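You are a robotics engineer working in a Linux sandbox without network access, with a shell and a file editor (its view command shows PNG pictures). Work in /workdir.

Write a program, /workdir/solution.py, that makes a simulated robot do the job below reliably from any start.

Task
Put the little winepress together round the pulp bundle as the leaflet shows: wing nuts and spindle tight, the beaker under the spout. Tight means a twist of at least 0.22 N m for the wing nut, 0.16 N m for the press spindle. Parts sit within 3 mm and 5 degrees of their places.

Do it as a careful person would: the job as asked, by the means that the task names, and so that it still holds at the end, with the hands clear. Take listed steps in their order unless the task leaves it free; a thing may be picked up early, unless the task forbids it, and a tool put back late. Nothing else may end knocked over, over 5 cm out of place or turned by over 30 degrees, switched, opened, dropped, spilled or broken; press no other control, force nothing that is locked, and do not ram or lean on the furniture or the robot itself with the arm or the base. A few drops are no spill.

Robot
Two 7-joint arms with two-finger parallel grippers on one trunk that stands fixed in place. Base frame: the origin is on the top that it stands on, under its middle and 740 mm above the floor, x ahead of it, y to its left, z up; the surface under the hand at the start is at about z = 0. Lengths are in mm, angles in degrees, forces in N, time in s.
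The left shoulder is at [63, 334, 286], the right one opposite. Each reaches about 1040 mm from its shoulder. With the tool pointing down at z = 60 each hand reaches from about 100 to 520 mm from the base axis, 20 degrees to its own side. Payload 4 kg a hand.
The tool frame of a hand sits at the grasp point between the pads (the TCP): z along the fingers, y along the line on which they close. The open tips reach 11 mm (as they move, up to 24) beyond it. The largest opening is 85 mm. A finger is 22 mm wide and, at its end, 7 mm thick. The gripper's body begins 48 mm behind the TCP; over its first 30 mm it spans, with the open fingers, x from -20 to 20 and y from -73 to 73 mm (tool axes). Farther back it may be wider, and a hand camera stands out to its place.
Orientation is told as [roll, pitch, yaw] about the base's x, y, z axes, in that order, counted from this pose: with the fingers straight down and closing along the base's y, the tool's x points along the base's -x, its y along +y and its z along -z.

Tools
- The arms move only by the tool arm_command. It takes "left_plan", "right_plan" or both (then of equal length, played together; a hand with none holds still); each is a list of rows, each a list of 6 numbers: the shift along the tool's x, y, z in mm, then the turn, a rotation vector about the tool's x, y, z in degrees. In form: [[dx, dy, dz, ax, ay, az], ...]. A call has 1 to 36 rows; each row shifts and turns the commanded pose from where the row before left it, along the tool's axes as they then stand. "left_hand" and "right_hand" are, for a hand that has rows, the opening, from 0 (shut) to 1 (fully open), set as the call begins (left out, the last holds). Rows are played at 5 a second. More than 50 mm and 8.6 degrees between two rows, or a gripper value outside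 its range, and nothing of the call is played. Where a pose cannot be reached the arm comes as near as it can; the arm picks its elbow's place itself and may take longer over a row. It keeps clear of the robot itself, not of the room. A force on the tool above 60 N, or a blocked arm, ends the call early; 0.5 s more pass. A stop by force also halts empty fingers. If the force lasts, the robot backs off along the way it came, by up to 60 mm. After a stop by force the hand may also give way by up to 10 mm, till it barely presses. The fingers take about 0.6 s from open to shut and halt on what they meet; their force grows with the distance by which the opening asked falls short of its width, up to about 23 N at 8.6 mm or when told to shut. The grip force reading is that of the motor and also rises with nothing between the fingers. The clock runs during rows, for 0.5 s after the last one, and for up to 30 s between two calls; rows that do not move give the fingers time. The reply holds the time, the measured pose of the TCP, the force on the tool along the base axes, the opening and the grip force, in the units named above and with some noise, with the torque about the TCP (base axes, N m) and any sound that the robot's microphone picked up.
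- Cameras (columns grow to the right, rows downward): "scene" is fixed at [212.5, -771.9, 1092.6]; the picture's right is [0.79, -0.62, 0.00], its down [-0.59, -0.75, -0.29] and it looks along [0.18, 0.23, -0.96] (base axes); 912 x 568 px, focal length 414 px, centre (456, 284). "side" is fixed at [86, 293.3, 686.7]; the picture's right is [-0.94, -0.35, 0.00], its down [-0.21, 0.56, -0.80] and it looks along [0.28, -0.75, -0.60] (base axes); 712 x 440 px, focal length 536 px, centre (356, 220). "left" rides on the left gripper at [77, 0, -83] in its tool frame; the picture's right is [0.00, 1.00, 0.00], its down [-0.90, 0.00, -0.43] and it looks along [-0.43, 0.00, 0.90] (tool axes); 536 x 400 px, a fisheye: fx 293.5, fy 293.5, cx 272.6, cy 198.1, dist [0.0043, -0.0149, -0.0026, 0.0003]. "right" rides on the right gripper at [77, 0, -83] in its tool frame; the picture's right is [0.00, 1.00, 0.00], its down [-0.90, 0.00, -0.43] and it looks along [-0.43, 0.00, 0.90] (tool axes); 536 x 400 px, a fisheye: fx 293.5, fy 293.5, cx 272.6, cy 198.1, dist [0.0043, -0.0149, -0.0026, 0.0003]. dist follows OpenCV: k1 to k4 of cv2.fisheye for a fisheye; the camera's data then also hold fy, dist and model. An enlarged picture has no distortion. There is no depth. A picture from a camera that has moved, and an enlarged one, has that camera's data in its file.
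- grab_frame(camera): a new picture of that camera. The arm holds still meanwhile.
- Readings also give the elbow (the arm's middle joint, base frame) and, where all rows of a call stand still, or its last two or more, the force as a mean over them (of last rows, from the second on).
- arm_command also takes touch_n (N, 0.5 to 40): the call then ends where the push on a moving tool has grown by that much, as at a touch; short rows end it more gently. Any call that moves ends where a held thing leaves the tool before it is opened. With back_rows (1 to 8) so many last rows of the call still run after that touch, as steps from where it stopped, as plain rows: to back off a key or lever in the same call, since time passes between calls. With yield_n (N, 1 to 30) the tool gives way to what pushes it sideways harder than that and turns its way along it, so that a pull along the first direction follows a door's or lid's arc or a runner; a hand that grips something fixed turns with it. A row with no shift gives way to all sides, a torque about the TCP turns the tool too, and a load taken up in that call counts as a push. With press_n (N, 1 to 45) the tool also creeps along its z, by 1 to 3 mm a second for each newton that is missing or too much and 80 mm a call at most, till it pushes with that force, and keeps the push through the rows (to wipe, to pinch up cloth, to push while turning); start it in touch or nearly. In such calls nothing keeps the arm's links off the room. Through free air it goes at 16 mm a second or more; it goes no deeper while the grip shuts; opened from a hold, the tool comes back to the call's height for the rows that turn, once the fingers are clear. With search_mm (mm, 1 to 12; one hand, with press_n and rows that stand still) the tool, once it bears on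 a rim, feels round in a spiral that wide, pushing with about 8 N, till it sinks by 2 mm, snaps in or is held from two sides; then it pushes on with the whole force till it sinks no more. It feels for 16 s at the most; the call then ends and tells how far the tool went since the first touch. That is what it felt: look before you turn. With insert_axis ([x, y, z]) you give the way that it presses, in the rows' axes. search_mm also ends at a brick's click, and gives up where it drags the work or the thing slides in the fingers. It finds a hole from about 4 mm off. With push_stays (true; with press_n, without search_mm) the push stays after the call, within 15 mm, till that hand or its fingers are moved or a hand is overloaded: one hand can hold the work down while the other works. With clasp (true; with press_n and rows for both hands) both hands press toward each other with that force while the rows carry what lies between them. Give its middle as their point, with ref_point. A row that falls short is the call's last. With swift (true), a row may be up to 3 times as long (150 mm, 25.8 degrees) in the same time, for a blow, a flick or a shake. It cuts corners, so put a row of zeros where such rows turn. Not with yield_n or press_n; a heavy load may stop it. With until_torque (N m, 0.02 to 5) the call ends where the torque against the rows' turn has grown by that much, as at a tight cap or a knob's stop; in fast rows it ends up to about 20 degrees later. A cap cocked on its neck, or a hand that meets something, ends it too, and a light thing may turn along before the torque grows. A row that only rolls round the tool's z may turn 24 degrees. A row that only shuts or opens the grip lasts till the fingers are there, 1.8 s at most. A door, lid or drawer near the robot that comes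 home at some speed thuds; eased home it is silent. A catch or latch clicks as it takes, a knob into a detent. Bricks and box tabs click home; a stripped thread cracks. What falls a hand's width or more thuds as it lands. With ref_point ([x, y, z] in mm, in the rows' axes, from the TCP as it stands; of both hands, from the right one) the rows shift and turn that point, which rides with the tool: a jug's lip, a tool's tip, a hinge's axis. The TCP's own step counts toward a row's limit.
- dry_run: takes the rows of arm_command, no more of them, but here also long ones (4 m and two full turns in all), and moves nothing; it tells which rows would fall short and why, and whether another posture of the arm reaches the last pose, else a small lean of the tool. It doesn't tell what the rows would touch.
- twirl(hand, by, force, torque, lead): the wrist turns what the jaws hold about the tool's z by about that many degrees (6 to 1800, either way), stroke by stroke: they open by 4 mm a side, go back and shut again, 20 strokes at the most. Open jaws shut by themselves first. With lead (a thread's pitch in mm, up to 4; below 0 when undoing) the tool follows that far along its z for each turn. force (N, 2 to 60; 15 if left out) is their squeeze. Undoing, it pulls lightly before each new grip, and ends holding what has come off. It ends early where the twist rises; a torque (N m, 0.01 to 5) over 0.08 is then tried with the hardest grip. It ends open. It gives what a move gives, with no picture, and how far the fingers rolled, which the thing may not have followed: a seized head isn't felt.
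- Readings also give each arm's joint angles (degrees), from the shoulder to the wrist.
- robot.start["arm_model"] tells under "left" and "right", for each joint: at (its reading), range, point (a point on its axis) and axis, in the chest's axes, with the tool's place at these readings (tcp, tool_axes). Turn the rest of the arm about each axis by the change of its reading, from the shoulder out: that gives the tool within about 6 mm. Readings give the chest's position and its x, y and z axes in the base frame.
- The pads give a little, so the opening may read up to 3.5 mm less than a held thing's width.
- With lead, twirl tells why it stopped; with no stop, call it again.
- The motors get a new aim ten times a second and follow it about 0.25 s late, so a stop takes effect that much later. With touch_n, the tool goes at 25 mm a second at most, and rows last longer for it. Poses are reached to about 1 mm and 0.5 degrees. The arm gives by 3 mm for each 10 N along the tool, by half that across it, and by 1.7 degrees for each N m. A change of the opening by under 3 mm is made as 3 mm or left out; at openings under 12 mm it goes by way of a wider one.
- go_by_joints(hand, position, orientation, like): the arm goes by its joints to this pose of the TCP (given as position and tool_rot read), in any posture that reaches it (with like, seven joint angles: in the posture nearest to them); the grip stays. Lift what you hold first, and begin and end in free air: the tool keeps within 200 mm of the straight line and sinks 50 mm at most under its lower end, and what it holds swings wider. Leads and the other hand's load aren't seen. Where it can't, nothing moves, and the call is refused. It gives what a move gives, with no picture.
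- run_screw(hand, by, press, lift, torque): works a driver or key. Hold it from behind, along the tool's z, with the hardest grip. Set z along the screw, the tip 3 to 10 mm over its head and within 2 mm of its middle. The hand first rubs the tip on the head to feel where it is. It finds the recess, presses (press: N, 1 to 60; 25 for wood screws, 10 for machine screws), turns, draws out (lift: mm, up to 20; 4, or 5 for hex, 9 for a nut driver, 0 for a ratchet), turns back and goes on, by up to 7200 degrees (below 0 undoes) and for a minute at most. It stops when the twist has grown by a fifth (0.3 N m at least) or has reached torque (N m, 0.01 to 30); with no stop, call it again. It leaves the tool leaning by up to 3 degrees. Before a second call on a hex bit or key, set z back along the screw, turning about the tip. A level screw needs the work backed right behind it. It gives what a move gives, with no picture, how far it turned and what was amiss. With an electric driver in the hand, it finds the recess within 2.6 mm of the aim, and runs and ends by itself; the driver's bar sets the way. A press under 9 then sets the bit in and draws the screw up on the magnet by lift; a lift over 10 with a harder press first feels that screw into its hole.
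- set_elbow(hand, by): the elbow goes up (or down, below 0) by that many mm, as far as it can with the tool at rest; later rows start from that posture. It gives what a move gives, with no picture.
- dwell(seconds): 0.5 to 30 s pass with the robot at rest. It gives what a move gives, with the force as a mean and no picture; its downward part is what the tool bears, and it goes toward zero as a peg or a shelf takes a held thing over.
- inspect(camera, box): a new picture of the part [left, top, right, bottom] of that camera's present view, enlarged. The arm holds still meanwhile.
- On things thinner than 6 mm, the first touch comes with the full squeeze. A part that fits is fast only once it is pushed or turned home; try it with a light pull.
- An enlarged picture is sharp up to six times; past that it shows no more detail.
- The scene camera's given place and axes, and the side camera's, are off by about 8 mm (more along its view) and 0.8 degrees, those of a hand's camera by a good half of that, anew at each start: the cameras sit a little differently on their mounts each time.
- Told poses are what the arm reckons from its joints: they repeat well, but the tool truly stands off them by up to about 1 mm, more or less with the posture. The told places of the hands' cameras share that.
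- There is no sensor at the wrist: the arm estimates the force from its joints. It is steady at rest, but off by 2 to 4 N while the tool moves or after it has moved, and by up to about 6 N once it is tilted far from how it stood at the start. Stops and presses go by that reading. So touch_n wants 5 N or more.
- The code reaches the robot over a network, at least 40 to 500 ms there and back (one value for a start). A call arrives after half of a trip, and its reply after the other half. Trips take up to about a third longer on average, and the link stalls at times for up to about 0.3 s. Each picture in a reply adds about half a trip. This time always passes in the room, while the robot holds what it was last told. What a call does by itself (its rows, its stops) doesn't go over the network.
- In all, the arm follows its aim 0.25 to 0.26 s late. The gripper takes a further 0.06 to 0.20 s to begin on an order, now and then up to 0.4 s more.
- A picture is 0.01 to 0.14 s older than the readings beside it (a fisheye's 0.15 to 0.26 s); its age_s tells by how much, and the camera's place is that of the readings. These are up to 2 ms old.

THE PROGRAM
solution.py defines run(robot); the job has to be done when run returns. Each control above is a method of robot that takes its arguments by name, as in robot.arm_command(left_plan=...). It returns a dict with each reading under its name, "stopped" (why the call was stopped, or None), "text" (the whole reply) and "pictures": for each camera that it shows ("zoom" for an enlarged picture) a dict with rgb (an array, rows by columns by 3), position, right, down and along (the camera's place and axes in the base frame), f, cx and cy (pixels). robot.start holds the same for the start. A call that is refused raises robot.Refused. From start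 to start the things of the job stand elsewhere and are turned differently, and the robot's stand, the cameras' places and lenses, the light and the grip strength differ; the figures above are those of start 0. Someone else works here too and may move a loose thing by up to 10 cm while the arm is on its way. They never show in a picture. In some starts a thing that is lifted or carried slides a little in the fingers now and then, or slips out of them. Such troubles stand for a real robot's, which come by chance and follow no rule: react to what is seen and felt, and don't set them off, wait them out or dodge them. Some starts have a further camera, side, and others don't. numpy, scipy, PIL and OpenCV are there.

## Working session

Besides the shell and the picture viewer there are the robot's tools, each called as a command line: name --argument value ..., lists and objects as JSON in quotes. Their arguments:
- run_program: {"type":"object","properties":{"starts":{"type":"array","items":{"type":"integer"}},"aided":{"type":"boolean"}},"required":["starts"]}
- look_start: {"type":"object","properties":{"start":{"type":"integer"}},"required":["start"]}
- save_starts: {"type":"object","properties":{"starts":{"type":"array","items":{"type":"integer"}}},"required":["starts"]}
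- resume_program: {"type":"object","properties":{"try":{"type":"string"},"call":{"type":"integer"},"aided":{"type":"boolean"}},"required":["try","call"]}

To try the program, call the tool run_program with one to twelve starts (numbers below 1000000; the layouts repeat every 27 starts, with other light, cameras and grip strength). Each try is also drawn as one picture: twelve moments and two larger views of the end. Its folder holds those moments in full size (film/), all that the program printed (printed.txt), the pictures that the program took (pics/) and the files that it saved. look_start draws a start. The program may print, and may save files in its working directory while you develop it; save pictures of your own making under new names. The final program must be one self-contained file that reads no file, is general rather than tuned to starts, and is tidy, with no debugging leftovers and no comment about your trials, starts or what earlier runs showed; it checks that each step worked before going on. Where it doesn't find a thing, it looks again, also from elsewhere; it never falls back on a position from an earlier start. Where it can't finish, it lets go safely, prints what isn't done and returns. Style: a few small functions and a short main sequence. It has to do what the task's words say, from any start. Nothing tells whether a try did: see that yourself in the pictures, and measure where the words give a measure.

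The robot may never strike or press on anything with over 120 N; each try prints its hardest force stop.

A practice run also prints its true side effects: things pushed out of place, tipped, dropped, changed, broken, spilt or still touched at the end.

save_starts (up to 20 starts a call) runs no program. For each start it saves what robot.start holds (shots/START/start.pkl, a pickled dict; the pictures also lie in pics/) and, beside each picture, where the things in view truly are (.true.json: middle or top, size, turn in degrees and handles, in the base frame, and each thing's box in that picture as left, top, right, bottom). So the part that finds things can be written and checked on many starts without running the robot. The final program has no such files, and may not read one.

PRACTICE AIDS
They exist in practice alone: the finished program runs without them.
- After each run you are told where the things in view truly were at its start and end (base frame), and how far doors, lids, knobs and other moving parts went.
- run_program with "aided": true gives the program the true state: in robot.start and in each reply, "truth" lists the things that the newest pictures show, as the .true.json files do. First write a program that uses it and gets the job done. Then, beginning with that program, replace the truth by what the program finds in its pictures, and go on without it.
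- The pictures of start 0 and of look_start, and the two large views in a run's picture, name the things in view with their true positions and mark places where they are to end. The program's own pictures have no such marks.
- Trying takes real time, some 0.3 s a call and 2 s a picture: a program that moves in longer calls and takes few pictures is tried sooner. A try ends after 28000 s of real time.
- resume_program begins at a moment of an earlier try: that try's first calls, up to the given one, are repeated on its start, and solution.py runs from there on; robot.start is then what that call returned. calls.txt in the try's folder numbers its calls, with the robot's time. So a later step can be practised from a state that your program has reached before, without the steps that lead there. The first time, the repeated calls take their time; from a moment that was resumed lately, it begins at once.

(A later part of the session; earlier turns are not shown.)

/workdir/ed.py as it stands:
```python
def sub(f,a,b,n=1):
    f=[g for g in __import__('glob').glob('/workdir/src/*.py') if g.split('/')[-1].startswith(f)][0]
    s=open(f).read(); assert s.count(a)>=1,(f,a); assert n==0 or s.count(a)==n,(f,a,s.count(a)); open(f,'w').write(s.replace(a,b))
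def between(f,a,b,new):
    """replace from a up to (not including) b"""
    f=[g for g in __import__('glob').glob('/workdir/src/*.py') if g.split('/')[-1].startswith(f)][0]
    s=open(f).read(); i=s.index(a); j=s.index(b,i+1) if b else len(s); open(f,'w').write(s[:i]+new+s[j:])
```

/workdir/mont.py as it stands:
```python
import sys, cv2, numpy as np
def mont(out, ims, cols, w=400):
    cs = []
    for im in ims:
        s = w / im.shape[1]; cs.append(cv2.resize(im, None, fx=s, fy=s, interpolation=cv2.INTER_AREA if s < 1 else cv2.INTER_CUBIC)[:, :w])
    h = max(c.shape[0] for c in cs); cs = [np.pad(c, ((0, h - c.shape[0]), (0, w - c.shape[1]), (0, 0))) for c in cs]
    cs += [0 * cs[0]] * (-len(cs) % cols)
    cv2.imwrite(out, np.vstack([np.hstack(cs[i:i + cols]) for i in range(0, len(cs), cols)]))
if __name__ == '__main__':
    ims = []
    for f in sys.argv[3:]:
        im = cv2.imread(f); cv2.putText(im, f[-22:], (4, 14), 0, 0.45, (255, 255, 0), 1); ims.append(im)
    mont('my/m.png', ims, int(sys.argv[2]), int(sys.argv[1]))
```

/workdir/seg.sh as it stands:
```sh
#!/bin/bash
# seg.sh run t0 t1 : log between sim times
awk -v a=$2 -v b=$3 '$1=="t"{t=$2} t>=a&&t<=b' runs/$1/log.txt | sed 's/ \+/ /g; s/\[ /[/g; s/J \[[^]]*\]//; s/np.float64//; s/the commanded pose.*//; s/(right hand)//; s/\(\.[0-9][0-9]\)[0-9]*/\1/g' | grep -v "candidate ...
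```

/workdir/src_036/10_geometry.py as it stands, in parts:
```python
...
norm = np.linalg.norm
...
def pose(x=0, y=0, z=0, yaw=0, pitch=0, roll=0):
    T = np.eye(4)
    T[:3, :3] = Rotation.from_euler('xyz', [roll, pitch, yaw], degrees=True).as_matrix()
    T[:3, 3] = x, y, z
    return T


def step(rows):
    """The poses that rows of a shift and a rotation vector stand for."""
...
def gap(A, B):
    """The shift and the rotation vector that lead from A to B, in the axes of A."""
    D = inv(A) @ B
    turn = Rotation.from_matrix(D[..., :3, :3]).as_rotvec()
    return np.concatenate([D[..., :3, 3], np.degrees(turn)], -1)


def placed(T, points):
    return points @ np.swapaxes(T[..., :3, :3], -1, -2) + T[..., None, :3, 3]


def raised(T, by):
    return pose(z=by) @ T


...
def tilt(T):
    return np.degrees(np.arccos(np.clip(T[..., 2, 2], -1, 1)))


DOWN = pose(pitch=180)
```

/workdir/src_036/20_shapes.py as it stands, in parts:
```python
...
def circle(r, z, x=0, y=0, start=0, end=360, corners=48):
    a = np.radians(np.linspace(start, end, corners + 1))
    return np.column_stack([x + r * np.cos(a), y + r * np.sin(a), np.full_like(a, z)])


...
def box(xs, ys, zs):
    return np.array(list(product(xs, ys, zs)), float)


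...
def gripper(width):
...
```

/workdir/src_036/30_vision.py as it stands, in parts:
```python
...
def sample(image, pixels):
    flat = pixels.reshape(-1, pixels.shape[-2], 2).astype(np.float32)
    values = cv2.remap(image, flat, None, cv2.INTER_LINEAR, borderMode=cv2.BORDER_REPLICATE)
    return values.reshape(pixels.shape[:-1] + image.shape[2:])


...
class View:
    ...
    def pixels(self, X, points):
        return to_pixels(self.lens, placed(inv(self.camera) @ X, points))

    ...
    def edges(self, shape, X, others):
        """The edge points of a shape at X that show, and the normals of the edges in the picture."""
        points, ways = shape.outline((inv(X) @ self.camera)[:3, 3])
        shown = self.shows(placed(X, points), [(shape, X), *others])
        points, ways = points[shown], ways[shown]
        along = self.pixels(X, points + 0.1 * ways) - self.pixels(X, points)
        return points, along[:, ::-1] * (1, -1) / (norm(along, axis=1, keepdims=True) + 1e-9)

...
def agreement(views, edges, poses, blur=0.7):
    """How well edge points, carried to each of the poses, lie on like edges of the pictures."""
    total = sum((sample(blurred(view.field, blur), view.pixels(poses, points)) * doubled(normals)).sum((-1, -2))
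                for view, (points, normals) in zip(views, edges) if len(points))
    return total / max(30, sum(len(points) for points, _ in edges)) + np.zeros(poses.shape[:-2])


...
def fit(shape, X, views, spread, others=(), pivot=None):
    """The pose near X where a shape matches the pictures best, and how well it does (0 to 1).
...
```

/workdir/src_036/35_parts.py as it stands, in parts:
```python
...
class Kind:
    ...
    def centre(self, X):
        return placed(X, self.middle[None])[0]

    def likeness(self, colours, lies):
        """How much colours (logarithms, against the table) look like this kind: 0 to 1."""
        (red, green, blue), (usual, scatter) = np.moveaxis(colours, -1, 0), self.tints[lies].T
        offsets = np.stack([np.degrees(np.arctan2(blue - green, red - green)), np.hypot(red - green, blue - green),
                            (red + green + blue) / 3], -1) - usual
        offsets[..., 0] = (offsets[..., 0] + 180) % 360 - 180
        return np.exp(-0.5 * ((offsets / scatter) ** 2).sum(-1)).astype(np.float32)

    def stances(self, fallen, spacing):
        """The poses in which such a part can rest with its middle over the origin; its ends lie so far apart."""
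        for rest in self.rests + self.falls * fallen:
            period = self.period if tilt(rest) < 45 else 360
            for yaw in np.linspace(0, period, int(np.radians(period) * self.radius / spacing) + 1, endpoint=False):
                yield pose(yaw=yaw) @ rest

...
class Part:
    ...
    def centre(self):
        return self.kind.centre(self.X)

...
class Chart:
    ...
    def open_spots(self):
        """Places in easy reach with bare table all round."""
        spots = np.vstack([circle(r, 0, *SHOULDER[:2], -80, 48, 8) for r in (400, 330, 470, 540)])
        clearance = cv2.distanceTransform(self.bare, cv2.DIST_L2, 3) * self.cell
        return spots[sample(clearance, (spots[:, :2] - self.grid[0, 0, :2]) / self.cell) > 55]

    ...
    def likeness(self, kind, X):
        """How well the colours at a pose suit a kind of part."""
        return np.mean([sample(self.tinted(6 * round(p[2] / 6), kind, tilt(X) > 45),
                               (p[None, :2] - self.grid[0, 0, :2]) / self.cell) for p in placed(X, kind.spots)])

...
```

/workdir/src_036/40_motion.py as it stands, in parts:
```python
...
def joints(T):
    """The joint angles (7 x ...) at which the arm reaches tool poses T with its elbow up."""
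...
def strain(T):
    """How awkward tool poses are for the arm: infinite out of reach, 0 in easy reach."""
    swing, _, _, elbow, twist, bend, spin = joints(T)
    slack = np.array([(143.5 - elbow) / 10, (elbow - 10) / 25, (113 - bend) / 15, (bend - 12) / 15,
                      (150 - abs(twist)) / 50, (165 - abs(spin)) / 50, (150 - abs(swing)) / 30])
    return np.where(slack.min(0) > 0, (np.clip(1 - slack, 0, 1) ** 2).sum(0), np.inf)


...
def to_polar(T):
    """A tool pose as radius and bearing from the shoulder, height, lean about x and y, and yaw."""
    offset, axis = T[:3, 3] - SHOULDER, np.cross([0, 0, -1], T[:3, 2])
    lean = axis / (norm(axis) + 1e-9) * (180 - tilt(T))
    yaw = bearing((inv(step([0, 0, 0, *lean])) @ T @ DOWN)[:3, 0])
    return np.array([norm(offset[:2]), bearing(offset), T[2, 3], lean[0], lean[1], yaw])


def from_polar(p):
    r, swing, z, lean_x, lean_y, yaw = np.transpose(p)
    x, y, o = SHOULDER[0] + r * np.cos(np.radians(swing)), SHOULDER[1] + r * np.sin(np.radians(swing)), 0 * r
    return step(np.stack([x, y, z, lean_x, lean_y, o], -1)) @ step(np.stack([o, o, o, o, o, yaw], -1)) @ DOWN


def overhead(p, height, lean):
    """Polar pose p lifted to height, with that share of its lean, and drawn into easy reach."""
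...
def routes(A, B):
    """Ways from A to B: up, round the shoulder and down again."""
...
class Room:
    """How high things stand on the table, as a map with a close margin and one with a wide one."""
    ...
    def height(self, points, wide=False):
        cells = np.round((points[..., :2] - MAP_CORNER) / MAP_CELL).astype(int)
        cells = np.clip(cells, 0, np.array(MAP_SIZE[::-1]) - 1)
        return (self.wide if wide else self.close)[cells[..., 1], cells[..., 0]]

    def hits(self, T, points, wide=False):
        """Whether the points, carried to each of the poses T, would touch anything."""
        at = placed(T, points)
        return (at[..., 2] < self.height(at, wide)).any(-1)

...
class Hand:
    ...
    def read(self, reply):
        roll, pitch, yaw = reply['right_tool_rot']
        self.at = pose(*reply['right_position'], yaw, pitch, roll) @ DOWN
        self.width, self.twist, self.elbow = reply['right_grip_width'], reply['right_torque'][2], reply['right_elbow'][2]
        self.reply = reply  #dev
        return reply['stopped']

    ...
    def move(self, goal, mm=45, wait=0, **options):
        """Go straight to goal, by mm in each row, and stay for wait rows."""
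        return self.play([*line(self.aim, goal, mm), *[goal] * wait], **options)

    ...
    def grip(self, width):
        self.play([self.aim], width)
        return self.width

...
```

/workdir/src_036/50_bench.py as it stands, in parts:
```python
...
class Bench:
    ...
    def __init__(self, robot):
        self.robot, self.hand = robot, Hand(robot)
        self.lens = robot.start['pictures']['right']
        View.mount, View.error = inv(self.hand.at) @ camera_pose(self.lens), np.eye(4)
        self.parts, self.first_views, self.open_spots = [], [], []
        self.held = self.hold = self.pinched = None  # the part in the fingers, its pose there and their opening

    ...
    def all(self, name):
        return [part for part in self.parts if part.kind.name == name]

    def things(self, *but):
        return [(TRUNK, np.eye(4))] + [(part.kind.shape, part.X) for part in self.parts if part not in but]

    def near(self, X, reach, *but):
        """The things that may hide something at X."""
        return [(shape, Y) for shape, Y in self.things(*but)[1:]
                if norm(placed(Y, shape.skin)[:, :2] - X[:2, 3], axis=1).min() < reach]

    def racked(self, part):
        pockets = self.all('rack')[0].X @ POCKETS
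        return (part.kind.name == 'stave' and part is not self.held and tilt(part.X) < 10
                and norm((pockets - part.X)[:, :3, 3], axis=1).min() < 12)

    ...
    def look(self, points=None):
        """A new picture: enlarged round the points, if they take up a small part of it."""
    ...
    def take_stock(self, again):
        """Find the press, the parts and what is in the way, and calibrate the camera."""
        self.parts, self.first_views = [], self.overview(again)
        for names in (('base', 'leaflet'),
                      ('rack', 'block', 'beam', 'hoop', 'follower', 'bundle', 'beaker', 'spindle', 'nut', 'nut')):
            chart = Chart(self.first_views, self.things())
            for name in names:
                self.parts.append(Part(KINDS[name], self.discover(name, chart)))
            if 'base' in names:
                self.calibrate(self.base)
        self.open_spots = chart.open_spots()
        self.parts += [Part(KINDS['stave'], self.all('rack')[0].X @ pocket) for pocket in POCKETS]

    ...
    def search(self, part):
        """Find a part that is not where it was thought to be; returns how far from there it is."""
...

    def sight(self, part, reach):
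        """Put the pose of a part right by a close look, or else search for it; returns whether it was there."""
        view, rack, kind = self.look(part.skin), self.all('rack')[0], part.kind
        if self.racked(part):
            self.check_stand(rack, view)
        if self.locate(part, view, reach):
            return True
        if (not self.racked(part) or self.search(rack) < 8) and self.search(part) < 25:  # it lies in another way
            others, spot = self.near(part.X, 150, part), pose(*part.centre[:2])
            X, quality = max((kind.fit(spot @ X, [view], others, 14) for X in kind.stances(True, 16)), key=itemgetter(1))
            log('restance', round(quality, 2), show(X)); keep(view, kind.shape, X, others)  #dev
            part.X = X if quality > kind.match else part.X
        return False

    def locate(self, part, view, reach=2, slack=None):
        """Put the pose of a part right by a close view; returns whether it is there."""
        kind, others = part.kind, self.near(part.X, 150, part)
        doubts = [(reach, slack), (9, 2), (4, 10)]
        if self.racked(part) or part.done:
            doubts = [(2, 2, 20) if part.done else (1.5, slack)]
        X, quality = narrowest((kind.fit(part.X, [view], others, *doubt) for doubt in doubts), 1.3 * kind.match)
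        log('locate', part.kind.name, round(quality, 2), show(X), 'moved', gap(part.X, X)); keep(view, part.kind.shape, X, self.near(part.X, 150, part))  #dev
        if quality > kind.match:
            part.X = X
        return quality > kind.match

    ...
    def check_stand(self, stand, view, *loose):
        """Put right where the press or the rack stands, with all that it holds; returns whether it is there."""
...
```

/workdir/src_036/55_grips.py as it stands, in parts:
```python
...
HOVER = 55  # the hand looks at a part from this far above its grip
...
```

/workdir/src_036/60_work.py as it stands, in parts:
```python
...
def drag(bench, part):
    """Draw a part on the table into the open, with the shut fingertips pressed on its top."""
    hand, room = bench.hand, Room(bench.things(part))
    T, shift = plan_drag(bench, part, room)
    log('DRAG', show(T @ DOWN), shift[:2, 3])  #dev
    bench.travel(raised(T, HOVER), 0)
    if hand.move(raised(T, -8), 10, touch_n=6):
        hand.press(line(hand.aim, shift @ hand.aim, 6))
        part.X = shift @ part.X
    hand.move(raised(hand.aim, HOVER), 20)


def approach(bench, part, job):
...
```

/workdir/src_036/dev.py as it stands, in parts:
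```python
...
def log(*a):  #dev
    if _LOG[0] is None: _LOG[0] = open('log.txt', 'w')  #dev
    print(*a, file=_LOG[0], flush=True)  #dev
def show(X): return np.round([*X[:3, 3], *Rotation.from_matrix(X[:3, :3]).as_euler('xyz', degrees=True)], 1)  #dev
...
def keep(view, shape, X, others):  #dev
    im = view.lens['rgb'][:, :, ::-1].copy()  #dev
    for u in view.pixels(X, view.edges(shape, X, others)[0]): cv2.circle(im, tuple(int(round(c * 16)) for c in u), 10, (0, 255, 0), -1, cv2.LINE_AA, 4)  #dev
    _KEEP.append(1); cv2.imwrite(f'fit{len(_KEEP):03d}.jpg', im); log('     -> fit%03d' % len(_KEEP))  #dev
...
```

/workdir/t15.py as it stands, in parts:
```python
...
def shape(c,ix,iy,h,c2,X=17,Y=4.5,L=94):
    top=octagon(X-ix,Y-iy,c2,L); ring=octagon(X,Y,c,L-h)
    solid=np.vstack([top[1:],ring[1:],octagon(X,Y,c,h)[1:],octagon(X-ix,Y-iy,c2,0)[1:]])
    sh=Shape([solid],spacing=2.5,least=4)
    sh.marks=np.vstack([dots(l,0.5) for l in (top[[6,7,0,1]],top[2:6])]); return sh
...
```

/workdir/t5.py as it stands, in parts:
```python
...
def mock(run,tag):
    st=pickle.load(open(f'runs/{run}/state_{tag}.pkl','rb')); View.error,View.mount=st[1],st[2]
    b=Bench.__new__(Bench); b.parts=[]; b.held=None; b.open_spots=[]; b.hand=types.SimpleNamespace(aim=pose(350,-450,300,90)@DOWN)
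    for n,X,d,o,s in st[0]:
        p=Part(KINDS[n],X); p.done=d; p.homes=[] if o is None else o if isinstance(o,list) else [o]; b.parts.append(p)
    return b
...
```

```bash
cd /workdir && ./seg.sh 036_start96 1040 1200 200 | head -90
```

```text
 t 1042.4 21 {'right_hand': 1.0} [599.5 -737.1 75.9 -0.1 45. -133. ] err [-0.1 -0.3 -0.1 0.1 0. 0.1] F [0.4, -1.3, 2.2] Tz -0.11 w 85.2  
ELBOW 142 412.0
 t 1046.3 0 elbow [599.6 -737.2 76.1 -0.1 45. -133. ] err [0.1 -0.2 -0.2 0.1 0. 0.1] F [-1.5, -2.3, 0.6] Tz -0.09 w 85.2  
locate spindle 0.34 [644.3 -687.4 8.1 92.2 4.8 -42.8] moved [-1.4 -1. -0.1 0.4 -0. -3.4] fit153
 t 1047.8 3 [598.8 -735.9 73.9 -0.2 45. -133. ] err [-0.3 -0.3 0.3 0.1 0. 0.2] F [-1.5, -1.7, 2.9] Tz -0.09 w 85.2  
locate spindle 0.3 [644. -687.2 7.9 92.3 -2.3 -42. ] moved [-0.3 -0.2 0. 0.1 1.1 7. ] fit154
 t 1049.5 3 [599.8 -736.7 74.3 0.5 45.2 -131.6] err [-0.1 -0.2 0.4 -0.1 0.2 -0.1] F [-3.3, -1.8, 2.4] Tz -0.2 w 85.2  
 t 1050.7 1 {'right_hand': 0.81} [599.8 -736.7 74.2 0.5 45.2 -131.6] err [-0.1 -0.2 0.5 -0.1 0.2 -0.1] F [-3.3, -1.9, 2.5] Tz -0.19 w 69.2  
 t 1053.8 8 {'touch_n': 10} [599.5 -736.6 19.5 0.5 45.2 -131.6] err [-0. -0.4 0.2 -0.1 0.2 -0.1] F [-0.3, -4.9, 1.9] Tz 0.2 w 69.2  
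 t 1055.5 1 {'right_hand': 0.0} [599. -737.4 21.9 0.3 45.2 -131.7] err [1. -0.3 -2.2 0. 0.2 -0. ] F [-1.6, -3.4, 4.1] Tz 0.11 w 56.0  
 t 1057.7 8 [599.7 -737.2 69.1 0.2 45.1 -131.7] err [-0.6 0.1 0.3 0.1 0.1 -0. ] F [0.9, -0.9, -0.4] Tz 0.04 w 56.0  
hold spindle 0.39 moved [0.4 0.8 -0.3 -0.3 0.1 0.6] fit155
 t 1060.3 27 [599.6 -736.3 220.6 0.4 45.2 -131.5] err [141.7 -237.1 -58.9 -3.1 26.3 -159.8] F [-1.8, -2.4, 1.4] Tz -0.13 w 0.0  heard: thud | stopped in row 5 : the held thing left the tool; 
TROUBLE stopped in row 5 : the held thing left the tool; 
SEARCH spindle
 t 1068.4 33 {'right_hand': 1.0} [158.5 -697.9 400.3 -0.1 14.8 15. ] err [0.2 -0.8 -0.2 0.1 -0.2 0. ] F [1.9, 0.6, -0.8] Tz -0.1 w 84.8  
 t 1071.4 6 {'right_hand': 1.0} [314. -613.4 400. -0.1 15. 41.8] err [0.9 -0.6 0.2 0.1 -0. 0.2] F [-0.2, 0.1, -0.6] Tz -0.17 w 84.8  
 t 1073.6 6 {'right_hand': 1.0} [414. -466.5 400.4 0.1 15.1 69.2] err [0.7 0.6 -0.2 -0.1 0.1 -0.2] F [-1.3, -1.9, 0.0] Tz -0.11 w 84.8  
 t 1075.9 6 {'right_hand': 1.0} [437. -290.3 400.5 0.1 14.9 96. ] err [0. 0.9 -0.5 -0.1 -0.1 -0. ] F [0.3, -2.3, -1.4] Tz -0.13 w 84.8  
 t 1078.9 6 {'right_hand': 1.0} [378.4 -123. 400.4 0.1 14.9 122.8] err [-0.1 0.2 -0.5 -0.2 -0.1 0.2] F [-0.7, -1.2, 0.3] Tz 0.03 w 84.8  
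 t 1081.1 6 {'right_hand': 1.0} [249.8 -1.7 400.8 0.1 15.1 149.9] err [0.4 0.8 -0.7 -0.1 0.1 0.1] F [-0.5, -2.1, 0.3] Tz -0.01 w 84.8  
found spindle [565.4 -738.1 67.6 178.6 -8.8 -49.6]
grip spindle stop 2.81 [567. -748.8 22. 0. -40. 40.4] 56
 t 1111.3 33 {'right_hand': 1.0} [567.2 -749.6 77.4 -0.2 -39.9 40.6] err [0. -0.7 -0.5 0.1 0.1 -0.2] F [-0.6, -1.9, 2.5] Tz -0.06 w 84.8  
locate spindle 0.11 [562.3 -743.6 71.3 178.4 -6.6 -49.1] moved [2.7 6. -3.2 -0.2 -2.2 -0.6] fit156
SEARCH spindle
 t 1115.8 15 {'right_hand': 1.0} [158.3 -697.5 400.6 0. 14.9 15. ] err [0.3 -0.4 -0.5 0. -0.1 -0. ] F [-1.0, -0.4, -0.9] Tz -0.14 w 84.8  
 t 1118.2 6 {'right_hand': 1.0} [314.7 -612.9 400. 0. 15.1 41.8] err [0. -0.7 -0. -0. 0.1 0.2] F [-2.0, -0.7, -0.2] Tz -0.08 w 84.8  
 t 1120.7 6 {'right_hand': 1.0} [414.9 -466. 400.3 0.1 15.1 69.1] err [-0.2 -0.1 -0.3 -0.1 0.1 -0.1] F [0.0, -1.5, 0.3] Tz -0.04 w 84.8  
 t 1122.9 6 {'right_hand': 1.0} [438. -289.9 399.8 0.1 15.1 96.1] err [-0.4 -0.1 0.1 -0.1 0.1 -0.1] F [-0.7, 0.3, -1.5] Tz -0.01 w 84.8  
 t 1125.2 6 {'right_hand': 1.0} [378.2 -123.4 400.6 0.1 15.2 122.9] err [0.2 0.7 -0.6 -0.1 0.2 0.1] F [-0.3, -3.0, -0.3] Tz 0.04 w 84.8  
 t 1127.4 6 {'right_hand': 1.0} [249.9 -1.1 400.1 0.2 14.8 150. ] err [0.1 0.2 -0.1 -0.2 -0.2 0. ] F [0.5, -1.8, -2.0] Tz -0.05 w 84.8  
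found spindle [565.5 -737.4 68.6 178.5 -8.7 -49.3]
restance 0.2 [579. -785.4 11.6 90. -0.3 -173.3] fit157
grip spindle stop 3.75 [565.6 -749.4 22.6 0. -45. 40.7] 56
 t 1160.4 33 {'right_hand': 1.0} [565.9 -749.8 77.6 -0.2 -44.9 40.9] err [-0. -0.5 -0. 0.1 0.1 -0.1] F [0.6, -2.0, 1.5] Tz 0.08 w 84.8  
locate spindle 0.1 [562.8 -737.4 68. 178.6 -8.7 -52. ] moved [-1.9 2.1 0.4 -0.2 -0.1 2.7] fit158
SEARCH spindle
 t 1164.8 15 {'right_hand': 1.0} [158.5 -697.1 400.5 0. 14.9 15.2] err [-0. -0.1 -0.5 0.1 -0.1 -0.2] F [-0.3, 1.4, -1.2] Tz 0.07 w 84.8  
 t 1167.2 6 {'right_hand': 1.0} [314.6 -612.4 400.3 0.2 15.1 41.8] err [-0.2 -0.2 -0.4 -0.3 0.1 0.2] F [-0.7, 0.7, -0.3] Tz -0.16 w 84.8  
 t 1169.5 6 {'right_hand': 1.0} [414.8 -466.3 400.4 -0.1 15. 68.9] err [0.2 -0.1 -0.3 0.1 -0. 0.1] F [-1.2, -1.3, -0.3] Tz -0.02 w 84.8  
 t 1171.7 6 {'right_hand': 1.0} [437.7 -290. 400.7 -0.1 14.9 96.1] err [-0.2 0.2 -0.7 0.1 -0.1 -0.1] F [0.7, -0.9, -0.2] Tz -0.04 w 84.8  
 t 1173.9 6 {'right_hand': 1.0} [378.4 -123.3 400.6 0.1 15.3 123. ] err [0.2 0.4 -0.6 -0.1 0.3 0. ] F [0.9, -0.1, 0.6] Tz -0.24 w 84.8  
 t 1176.2 6 {'right_hand': 1.0} [249. -1.5 400.3 0. 15. 150. ] err [-0.5 1. -0.4 -0. -0. -0. ] F [1.4, -0.3, -0.2] Tz -0.07 w 84.8  
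found spindle [565.9 -738.4 67.7 178.5 -8.6 -49.5]
restance 0.3 [583.7 -781.2 9. 88.2 3.9 -102.6] fit159
grip spindle direct 2.32 [521. -767.3 25.4 0. 35. 167.4] 56
```

```bash
cd /workdir && cat > t37.py <<'EOF'
exec(open('t5.py').read().split("if __name__")[0])
for run,tag,B in (('036_start96','tightnut1',pose(565.8,-748.2,78.5,41.3,-45)@DOWN),('036_start96','tightnut1',pose(568.1,-746.3,79.4,41.3,-30)@DOWN),('036_start98','beam0',pose(589.2,-725.8,47.4,-119.3,50.4)@DOWN)):
    b=mock(run,tag); room=Room(b.things())
    A=from_polar(overhead(to_polar(B),400,0))
    print(run,'B joints',joints(B).round(),'strain',strain(B),'A',joints(A).round())
    for path in list(routes(A,B))[:40]:
        J=joints(path[2:]); s=strain(path[2:])
        fine = (path[:-1, None] @ step(gap(path[:-1], path[1:])[:, None] * [[0], [1 / 3], [2 / 3]])).reshape(-1, 4, 4)
        h=room.hits(fine,gripper(85).skin)
        print(len(path),'strain inf',np.flatnonzero(np.isinf(s)),'jump',abs(np.diff(J[[4,6]])).max(1).round(),'hits',h.sum(), J[:,np.isinf(s)][:,:1].T.round())
        if len(path)>20: break
EOF
python3 t37.py 2>&1 | cut -c1-200 | head -70
```

```text
036_start96 B joints [-59.  66.  -0.  53. -46.  76. -62.] strain 0.0 A [-40.  42.  -0.  27.  -0. 111. -99.]
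10 strain inf [] jump [6. 6.] hits 0 []
47 strain inf [30 31 32] jump [  1. 351.] hits 0 [[-54.  52.  -0.  58. -32.  76. 173.]]
036_start96 B joints [-53.  61.  -0.  55. -32.  69. -73.] strain 0.0 A [-39.  42.  -0.  26.  -0. 111. -99.]
10 strain inf [] jump [4. 5.] hits 0 []
47 strain inf [31 32 33] jump [  1. 351.] hits 0 [[-50.  51.  -0.  57. -22.  74. 173.]]
036_start98 B joints [-56.  89.  -0.   9. -45. 104. 114.] strain inf A [-37.  44.  -0.  24.   0. 112.  97.]
12 strain inf [9] jump [6. 8.] hits 0 [[-56.  89.  -0.   9. -45. 104. 114.]]
49 strain inf [ 8  9 10 46] jump [  2. 351.] hits 0 [[-42.  44.  -0.  38. -10. 100. 173.]]
```

```bash
cd /workdir && sed -n 1135,1172p runs/036_start96/log.txt | sed 's/ \+/ /g' | grep -v candidate | cut -c1-260; sed -n 600,622p runs/036_start98/log.txt | sed 's/ \+/ /g' | cut -c1-230
```

```text
 travel [ 158.4 -697.1 400. -0. 15. 15. ] cost 6 6 top 400.0
 t 1255.7 6 {'right_hand': 1.0} [ 158.5 -698. 400.7 -0.1 15.2 14.9] err [ 0.3 -1. -0.6 0.1 0.2 0.1] F [-1.5, 0.8, 0.5] Tz -0.09 w 84.8 J [-63, 10, 1, 80, 15, 93, -101] 
found spindle [ 566. -736.6 69.6 178.5 -8.3 -48.7]
DRAG [ 568.5 -740.9 94. 0. -0. 40. ] [-49.5 49.5]
 travel [ 568.5 -740.9 149. 0. -0. 40. ] cost 15 15 top 400.0
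 t 1280.7 15 {'right_hand': 0.0} [ 569.1 -740.7 148.8 -0.1 0.1 40.1] err [-0.5 -0.2 0.3 0.1 0.1 -0.1] F [-0.4, 0.2, 0.5] Tz 0.01 w 0.0 J [-43, 56, -11, 46, 9, 78, -105] 
 t 1283.8 7 {'touch_n': 6} [ 568.4 -741. 85.6 -0.1 0.1 40. ] err [ 0.2 -0. 0.5 0.1 0.1 -0. ] F [-0.7, -0.3, 0.9] Tz -0.09 w 0.0 J [-43, 59, -10, 52, 9, 70, -106] 
 t 1285.0 3 [ 568.7 -741.1 141.5 -0.1 0.1 40.1] err [ 0. -0.3 -0.4 0.1 0.1 -0.1] F [0.0, 0.2, -0.6] Tz -0.09 w 0.0 J [-43, 56, -12, 47, 10, 77, -106] 
TROUBLE the spindle cannot be gripped where it lies
grip spindle stop 4.5 [ 565.8 -748.2 23.5 0. -45. 41.3] 56
 travel [ 565.8 -748.2 78.5 0. -45. 41.3] cost inf 8 top 141.0
 t 1289.2 6 [ 568.8 -741.1 312. -0.1 0.1 40.1] err [-0.1 -0.3 68. 0.1 0.1 -0.1] F [0.1, -0.2, -0.2] Tz -0.1 w 0.0 J [-39, 62, -9, 3, 9, 115, -101] right hand out of reach, approached as far as the arm can: row 5 (row 5: joint 4, 6 at its end (1 is at the shoul
 t 1291.1 0 joints [ 504.4 -697.2 400.4 -0.1 0.1 41.4] err [-0.2 -0.1 -0.4 0.1 0.1 -0.1] F [-0.2, -1.2, -0.9] Tz 0.02 w 0.0 J [-40, 42, 1, 27, 0, 111, -99] 
 travel [ 565.8 -748.2 78.5 0. -45. 41.3] cost inf 10 top 400.0
TROUBLE the arm has no way there
grip spindle stop 4.72 [ 568.1 -746.3 24.4 0. -30. 41.3] 56
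 travel [ 568.1 -746.3 79.4 0. -30. 41.3] cost inf 10 top 400.0
 -> fit122
 t 586.6 3 [ 353.8 -735.9 79.6 0.1 -40. 159.2] err [-0.1 -0.3 0.3 -0.3 -0.1 -0.2] F [-0.8, -1.6, -1.6] Tz -0.05 w 85.1 J [-30, 72, 45, 48, -18, 103, 42] 
locate nut 0.5 [ 333.5 -728.4 9.6 89.9 0.5 69.2] moved [-0.2 -0.1 -0.2 0.3 0.1 -0.1]
 -> fit123
 t 588.6 3 [ 353.7 -735.9 78.6 0.1 -40. 158.7] err [ 0.6 -0.4 0.1 -0.1 -0.1 0.2] F [-1.4, -2.1, -1.5] Tz -0.08 w 85.1 J [-31, 72, 45, 48, -18, 103, 42] 
 t 590.0 1 {'right_hand': 0.6941176470588235} [ 353.7 -735.9 78.6 0.1 -40. 158.7] err [ 0.6 -0.4 0.1 -0.1 -0.1 0.2] F [-1.3, -2.1, -1.5] Tz -0.09 w 59.2 J [-31, 72, 45, 48, -18, 103, 42] 
 t 593.2 7 {'touch_n': 10} [ 353.2 -736.3 24.1 0.1 -40. 158.7] err [ 0. 0.1 -0.1 -0.1 -0.1 0.2] F [-0.5, -2.3, -1.0] Tz -0.12 w 59.2 J [-31, 77, 45, 48, -20, 99, 40] 
 t 595.3 1 {'right_hand': 0.0} [ 353. -736.2 23.9 0.1 -39.9 158.7] err [-0. 0. 0.2 -0.1 0. 0.2] F [-0.8, -2.3, -1.0] Tz -0.14 w 46.1 J [-31, 77, 45, 48, -20, 99, 40] 
 t 597.7 8 [ 353. -735.8 74.4 0.1 -39.9 158.7] err [-0.4 -0.4 -0. -0.1 0. 0.2] F [-0.8, -1.9, -2.2] Tz -0.11 w 46.1 J [-31, 72, 45, 48, -18, 103, 42] 
hold nut 0.53 moved [ 0.6 1. -0.2 -0. -0.4 0.6]
 -> fit124
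 travel [ 589.2 -725.8 47.4 -0.1 50.4 -119.3] cost inf 37 top 74.0
 t 600.4 7 [ 353.1 -735.8 219.8 -0.1 -39.9 159. ] err [102.6 0.1 123.1 -0.1 0. 0. ] F [-1.1, -1.3, -1.6] Tz -0.12 w 46.1 J [-37, 61, 28, 38, -1, 118, 38] right hand out of reach, approached as far as the arm can: row 4 (row 4: joi
 t 604.6 0 joints [ 525.4 -677.7 399.1 -0.1 -0.3 -119.5] err [ 0.3 0.1 0.9 0.1 -0.3 0.2] F [0.9, -0.7, -0.2] Tz 0.1 w 46.1 J [-36, 43, 3, 25, -2, 112, 98] 
 travel [ 589.2 -725.8 47.4 -0.1 50.4 -119.3] cost inf 12 top 400.0
TROUBLE the arm has no way there
 travel [ 352.7 -735. 59.2 -0.4 -39.5 159.4] cost 14 14 top 400.0
 t 608.7 14 [ 352.6 -734.7 59.1 -0.2 -39.4 159.6] err [-0.1 -0.2 0.3 -0.3 0.1 -0.1] F [-2.2, -1.7, -1.8] Tz -0.06 w 46.1 J [-38, 69, 20, 49, 0, 99, 31] 
hold nut 0.54 moved [ 0.2 0. -0.2 0. 0.1 0. ]
 -> fit125
 t 610.4 2 [ 352.4 -734.7 59. -0.2 -39.5 159.1] err [-0.1 -0.2 0.5 -0.2 0.1 0.1] F [-2.2, -2.9, -1.5] Tz -0.13 w 46.1 J [-38, 69, 20, 48, 0, 99, 31] 
 t 613.4 6 {'touch_n': 8} [ 352.3 -735. 24.1 -0.2 -39.5 159.1] err [-3.3 0.1 -3.5 -0.2 0.1 0.1] F [0.0, -1.2, 0.0] Tz 0.17 w 46.1 J [-38, 72, 20, 48, -1, 96, 30] stopped in row 6 (right hand): the force on the tool changed by as m
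put short by [-0.1 0.2 0.1 0.1 0. 0.3] -0.0
```

```bash
cd /workdir && ./seg.sh 036_start105 615 680 170 | grep -v "^ t .* 6 {'right_hand': 1.0}" | head -50; ./seg.sh 036_start90 1060 1130 170 | grep -v "^ t .* 6 {'right_hand': 1.0}" | head -40
```

```text
 t 616.3 3 [553.8 -693.6 79.7 0.1 -0.2 150.5] err [0.1 0.5 0.4 -0.2 -0.1 -0.2] F [-0.8, -0.6, 0.6] Tz 0.14 w 85.2  
 t 617.9 1 {'right_hand': 0.37} [553.9 -693.6 79.6 0.1 -0.2 150.1] err [0.2 0.4 0.5 -0.2 -0.1 0.2] F [-0.7, -1.2, 0.1] Tz 0.16 w 31.6  
 t 620.9 7 {'touch_n': 10} [553.8 -692.9 25.2 0. -0.2 150.1] err [-0.2 -0.1 -0.1 -0.1 -0.1 0.2] F [-1.9, 0.5, -0.6] Tz 0.18 w 31.6  
 t 622.1 1 {'right_hand': 0.0} [553.8 -692.9 25.1 0. -0.2 150.1] err [-0.2 -0.1 -0. -0.1 -0.1 0.2] F [-1.7, 0.1, -0.4] Tz 0.18 w 18.9  
 t 624.3 8 [553.8 -693.5 75.9 0.1 -0.2 150.1] err [0.1 0.4 -0.8 -0.2 -0.1 0.2] F [1.0, 0.1, -1.8] Tz -0.13 w 18.9  
hold nut 0.5 moved [-0.8 -0.1 -0.1 -0.8 0.5 0.4] fit128
 t 627.9 13 [391.3 -536.3 248.2 -0.5 -0.9 150.5] err [-0.3 0.4 -0.4 -0.1 0. 0.2] F [-1.1, -0.4, -0.2] Tz 0.04 w 18.9  
hold nut 0.51 moved [0. -0. -0. -0.2 0.2 0.1] fit129
press 0.38 moved [1. -0.8 1.9 -0. 0. 0.2] fit130
 t 629.2 2 [391.2 -537.5 249.4 -1. -1. 150.9] err [-0.4 0.8 -0.2 0.2 0.2 0.2] F [-0.7, -0.8, -1.5] Tz -0.02 w 18.9  
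 t 631.4 5 {'touch_n': 8} [392. -537.7 226.9 -0.9 -1. 151. ] err [0.3 0.4 -7.7 0.1 0.2 0.1] F [0.2, -0.4, 0.3] Tz 0.06 w 18.9  stopped in row 5 : the force on the tool ch
put short by [0.7 0.1 -2.3 0.1 0.1 -0.1] 2.2
 t 632.3 1 {'right_hand': 0.37} [392. -537.7 226.9 -0.9 -1. 151. ] err [0.4 0.5 -0.1 0.1 0.2 0.1] F [0.3, -0.4, 0.2] Tz 0.09 w 32.0  
 t 633.9 5 [391.6 -537.2 282.4 -0.9 -0.9 151. ] err [-0.2 0.3 -0.5 0.1 0.3 0.1] F [0.9, 1.5, -0.3] Tz -0.17 w 32.0  
 t 635.1 1 {'right_hand': 1.0} [391.7 -537.3 282.1 -0.9 -1. 151. ] err [-0.1 0.3 -0.2 0.1 0.2 0.1] F [1.3, 2.0, 0.5] Tz -0.15 w 85.2  
locate nut 0.15 [397.4 -543.5 182.6 -16.8 10.6 131.8] moved [-9.1 2.8 -15.8 -14.9 13.2 -17.1] fit131
TROUBLE the nut sits badly
grip nut direct 1.01 [390.8 -536.6 225. -0. 0. 150.6] 18.8
 t 636.8 3 {'right_hand': 1.0} [390.7 -536.5 280. -0.1 0.2 150.5] err [-0.2 0. -0. 0.1 0.2 0.1] F [0.8, 0.0, 1.1] Tz 0.04 w 85.2  
locate nut 0.09 [391.1 -543.7 197.5 -0.2 0.9 143.6] moved [-3.7 6. -0.9 -0.2 0.9 -7. ] fit132
SEARCH nut
 t 641.9 19 {'right_hand': 1.0} [157.5 -696.7 399.7 0. 14.8 14.8] err [0.6 0.5 0.5 -0. -0.2 0.2] F [1.9, 0.3, -1.2] Tz -0.14 w 85.2  
 t 675.2 26 {'right_hand': 1.0} [171.2 54.3 350.2 0.1 15.1 -16. ] err [-0.9 0. -0.4 -0.1 0.1 -0. ] F [0.9, -0.2, -1.0] Tz -0.02 w 85.2  
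 t 677.5 7 {'right_hand': 1.0} [333.6 -38.1 351.1 0. 15. -43.2] err [-0.8 0.1 -1.4 -0.1 0. 0.2] F [-0.4, -0.2, 2.0] Tz -0.14 w 85.2  
 t 679.8 7 {'right_hand': 1.0} [436.7 -194.3 350.6 0.1 15.1 -70.3] err [-1.1 0.4 -0.9 -0.2 0.1 0.3] F [-0.8, -0.6, 0.7] Tz -0.14 w 85.2  


 t 1061.7 8 {'touch_n': 10} [55. -730.9 25.7 0.4 -35. 31.3] err [0.4 -0.1 0. 0. -0.1 0.1] F [2.1, -0.2, 1.4] Tz 0.23 w 69.1  
 t 1063.4 1 {'right_hand': 0.0} [55.1 -730.8 25.7 0.4 -35. 31.3] err [0.3 -0. 0.1 0. -0.1 0.1] F [2.0, -0.3, 1.5] Tz 0.26 w 57.1  
 t 1065.6 8 [55.1 -731. 76.5 0.4 -34.9 31.4] err [-0.1 -0.2 -0.6 -0. -0. 0. ] F [0.4, 0.5, -1.5] Tz -0.02 w 57.1  
hold spindle 0.46 moved [-1.4 -0.2 6.5 1.3 13. -2.5] fit158
 t 1072.5 27 [369.5 -363.8 287.8 -1.8 41.6 90.8] err [0.1 -0.1 -0.3 0. -0.1 0.1] F [-0.5, -1.9, 0.0] Tz -0.05 w 56.9  
hold spindle 0.33 moved [2.3 0.5 -1.8 0.9 0.5 -1.5] fit159
press 0.33 moved [-0. 1.1 -0.3 0. -0. -0.2] fit160
 t 1075.1 2 [370.3 -363.7 283.9 -2.4 41.3 88.6] err [-0. 0.9 0.1 0.2 0.1 0.1] F [0.0, -1.6, -1.2] Tz 0.05 w 56.9  
 t 1077.3 7 {'touch_n': 8} [371.3 -364.1 256.4 -2.6 41.4 88.4] err [15.1 -0.7 -16.6 0.3 0.2 0.2] F [-0.3, -0.9, -1.3] Tz -0.02 w 56.4  stopped in row 5 : the force on the
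put short by [11.7 -0.4 -12.5 0.3 0.3 0.2] 17.1
 t 1088.1 1 {'press_n': 8, 'insert_axis': [-0.65, 0.02, 0.75], 'search_mm': 6} [368. -361.5 248.2 -2.2 41.2 88.6] err [-7. 3.4 4.7 0.1 -0. 0.1] F [0.2, -2.8, -2.0] Tz -0.
FEEL stopped in row 1 : it sank and bears again, or is held from two sides; 
put short by [4.4 3.1 -8.1 0. 0. 0. ] 8.9
 t 1089.1 1 {'right_hand': 0.82} [368. -361.5 248.1 -2.2 41.2 88.6] err [-0.1 0. 0.1 -0. 0. -0. ] F [0.2, -2.8, -1.0] Tz -0.17 w 70.3  
 t 1091.1 6 [367.7 -346.9 319.8 -2.3 41.2 88.5] err [-0. -0.2 -0.1 0. 0. 0.1] F [-1.0, -1.1, -1.6] Tz -0.07 w 70.3  
 t 1092.1 1 {'right_hand': 1.0} [367.7 -346.9 319.7 -2.3 41.2 88.6] err [-0.1 -0.2 0. 0.1 -0. -0. ] F [-1.1, -1.1, -1.7] Tz -0.07 w 85.2  
locate spindle 0.26 [366.4 -367.5 161.6 17.2 3.7 -3.1] moved [-6. 10.7 -7.9 17.1 4. 1.4] fit161
press 0.34 moved [0.4 -0. -0.2 0. -0. -0. ] fit162
offset spindle [-3.4 2.3 0. ] -9.2 17.5
TROUBLE the spindle sits badly
grip spindle direct 0.27 [369.2 -385.9 231.9 -0. -5. 86.9] 56
 t 1096.4 8 {'right_hand': 1.0} [369.7 -385.5 286.9 -0.1 -4.7 86.6] err [-0.4 -0.5 -0. 0.1 0.3 0.3] F [-0.3, 0.5, -0.3] Tz 0.15 w 85.2  
locate spindle 0.14 [359.1 -372.9 159.5 19.5 4.4 5.8] moved [-6.8 -6.3 -0.7 1.7 3.4 8.2] fit163
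SEARCH spindle
 t 1100.2 12 {'right_hand': 1.0} [157.3 -696.5 400.9 -0.1 15. 14.9] err [1. 0.8 -0.6 0.1 -0. 0.1] F [0.6, -0.2, -0.9] Tz -0.05 w 85.2  
```

```bash
cd /workdir && python3 mont.py 520 3 runs/036_start105/fit131.jpg runs/036_start105/fit132.jpg runs/036_start90/fit161.jpg runs/036_start90/fit163.jpg runs/036_start96/fit156.jpg runs/036_start96/fit159.jpg
```

```text
(no output)
```

View /workdir/my/m.png

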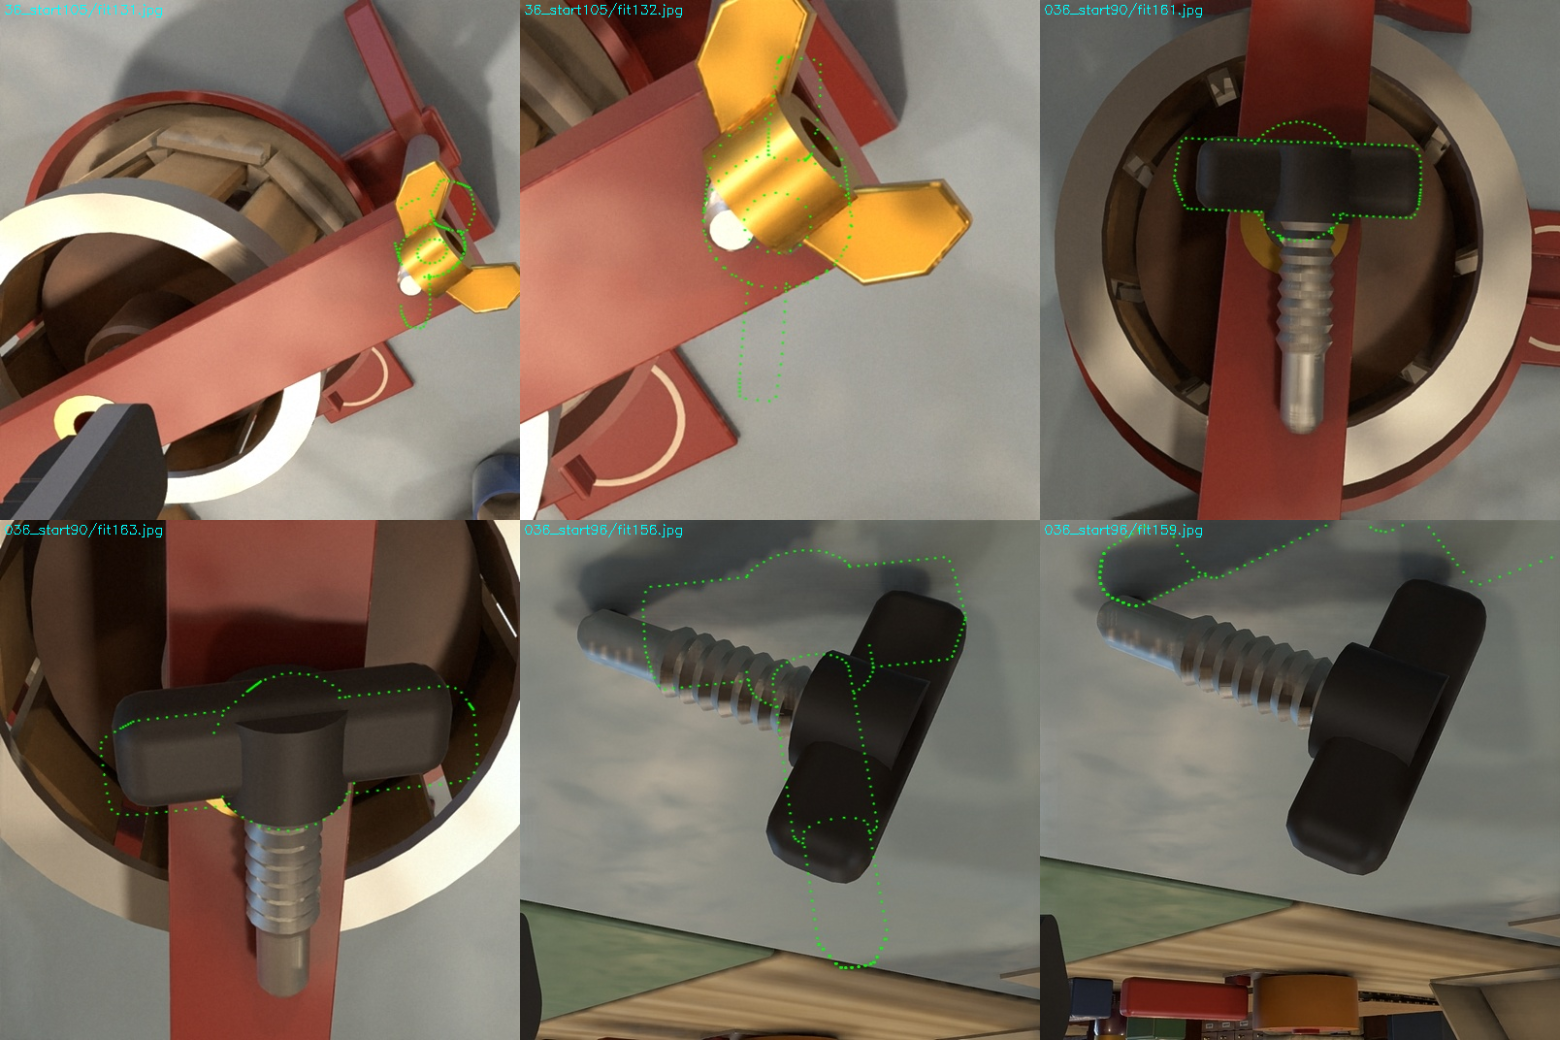

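```bash
cd /workdir && cat > e12.py <<'EOF'
exec(open('ed.py').read())
between('50','    def sight(self','    def locate(self','''    def scan(self, part):
        """Look for a part round where it was, however it may rest there; returns whether it was found."""
        kind, view, others = part.kind, self.look(), self.near(part.X, 150, part)
        spots = box(range(-48, 49, 3), range(-48, 49, 3), (0,)) + part.centre * (1, 1, 0)
        spots[:, 2] = np.median(Room(self.things(part)).height(spots[:, None] + circle(9, 0, corners=6)), axis=1) - 1
        free = np.prod([norm(spots[:, :2] - twin.centre[:2], axis=1) > 15 * (twin is not part)
                        for twin in self.all(kind.name)], axis=0)
        found = []
        for X in kind.stances(True, 5):
            poses = step(np.hstack([spots, 0 * spots])) @ X
            points, normals = view.edges(kind.shape, poses[len(poses) // 2], ())
            tint = kind.likeness(sample(view.image, view.pixels(poses, kind.spots)) - self.table, tilt(X) > 45).mean(1)
            scores = agreement([view], [(points[::3], normals[::3])], poses, 2.5) * tint * free
            found.append((scores.max(), tint[scores.argmax()], poses[scores.argmax()]))
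        fits = [(*kind.fit(X, [view], others, 3, 3), tint) for _, tint, X in sorted(found, key=itemgetter(0))[-6:]]
        X, quality, tint = max(fits, key=lambda fitted: fitted[1] * fitted[2])
        log('SCAN', kind.name, round(quality, 2), round(tint, 2), show(X)); keep(view, kind.shape, X, others)  #dev
        if quality > 1.2 * kind.match and tint > 0.15:
            view = self.look(placed(X, kind.shape.skin))
            X, quality = kind.fit(X, [view], others, 2, 2)
            log('SCAN', kind.name, round(quality, 2), show(X)); keep(view, kind.shape, X, others)  #dev
            if quality > kind.match:
                part.X = X
        return part.X is X

    def sight(self, part, reach):
        """Put the pose of a part right by a close look, or else search for it; returns whether it was there."""
        view, rack = self.look(part.skin), self.all('rack')[0]
        if self.racked(part):
            self.check_stand(rack, view)
        if self.locate(part, view, reach):
            return True
        if not (self.racked(part) and self.search(rack) > 8 or self.scan(part)):
            self.search(part)
        return False

''')
sub('50',"self.open_spots = chart.open_spots()","self.open_spots, self.table = chart.open_spots(), chart.table")
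sub('50',"self.parts, self.first_views, self.open_spots = [], [], []\n","self.parts, self.first_views, self.open_spots, self.table = [], [], [], None\n")
sub('60',"    hand.move(raised(hand.aim, HOVER), 20)\n","    hand.move(raised(hand.aim, HOVER), 20)\n    hand.grip(85)\n")
EOF
python3 e12.py; cat x_nudge.py | head -30; grep -n " 63[3-7]\.[0-9]" runs/036_start105/calls.txt | cut -c1-100; grep -n " 109[1-3]\.[0-9]" runs/036_start90/calls.txt | cut -c1-100;  grep -n " 111[0-2]\.[0-9]" runs/036_start96/calls.txt | cut -c1-100; ls runs/036_start105/state* runs/036_start90/state_t* runs/036_start96/state_t*
```

```text
_put = put
_rng = np.random.default_rng(5)
_ON = []
def put(bench, job, seat):
    if not _ON:
        _ON.append(int(bench.base.X[0, 3] * 10) % 2); log('XNUDGE', _ON)
    if job.loose and _ON[0]:
        a = _rng.uniform(0, 6.28) + bench.base.X[0, 3]
        r = 2.0 if bench.held.kind.name == 'follower' else 2.8
        seat = pose(r * np.cos(a), r * np.sin(a)) @ seat
    _put(bench, job, seat)
367:367 633.9 s arm_command
368:368 635.1 s arm_command
369:369 635.2 s inspect
370:370 635.6 s dry_run
371:371 636.8 s arm_command
372:372 636.9 s inspect
373:373 637.5 s dry_run
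579:579 1091.1 s arm_command
580:580 1092.1 s arm_command
581:581 1092.2 s inspect
583:583 1111.3 s arm_command
584:584 1111.5 s inspect
585:585 1112.1 s dry_run
runs/036_start105/state_beam0.pkl
runs/036_start105/state_bundle0.pkl
runs/036_start105/state_follower0.pkl
runs/036_start105/state_hoop0.pkl
runs/036_start105/state_stave0.pkl
runs/036_start105/state_stave1.pkl
runs/036_start105/state_stave2.pkl
runs/036_start105/state_stave3.pkl
runs/036_start105/state_stave4.pkl
runs/036_start105/state_stave5.pkl
runs/036_start105/state_stave6.pkl
runs/036_start105/state_stave7.pkl
runs/036_start105/state_stave8.pkl
runs/036_start105/state_survey.pkl
runs/036_start90/state_tightnut0.pkl
runs/036_start90/state_tightnut1.pkl
runs/036_start96/state_tightnut0.pkl
runs/036_start96/state_tightnut1.pkl
```

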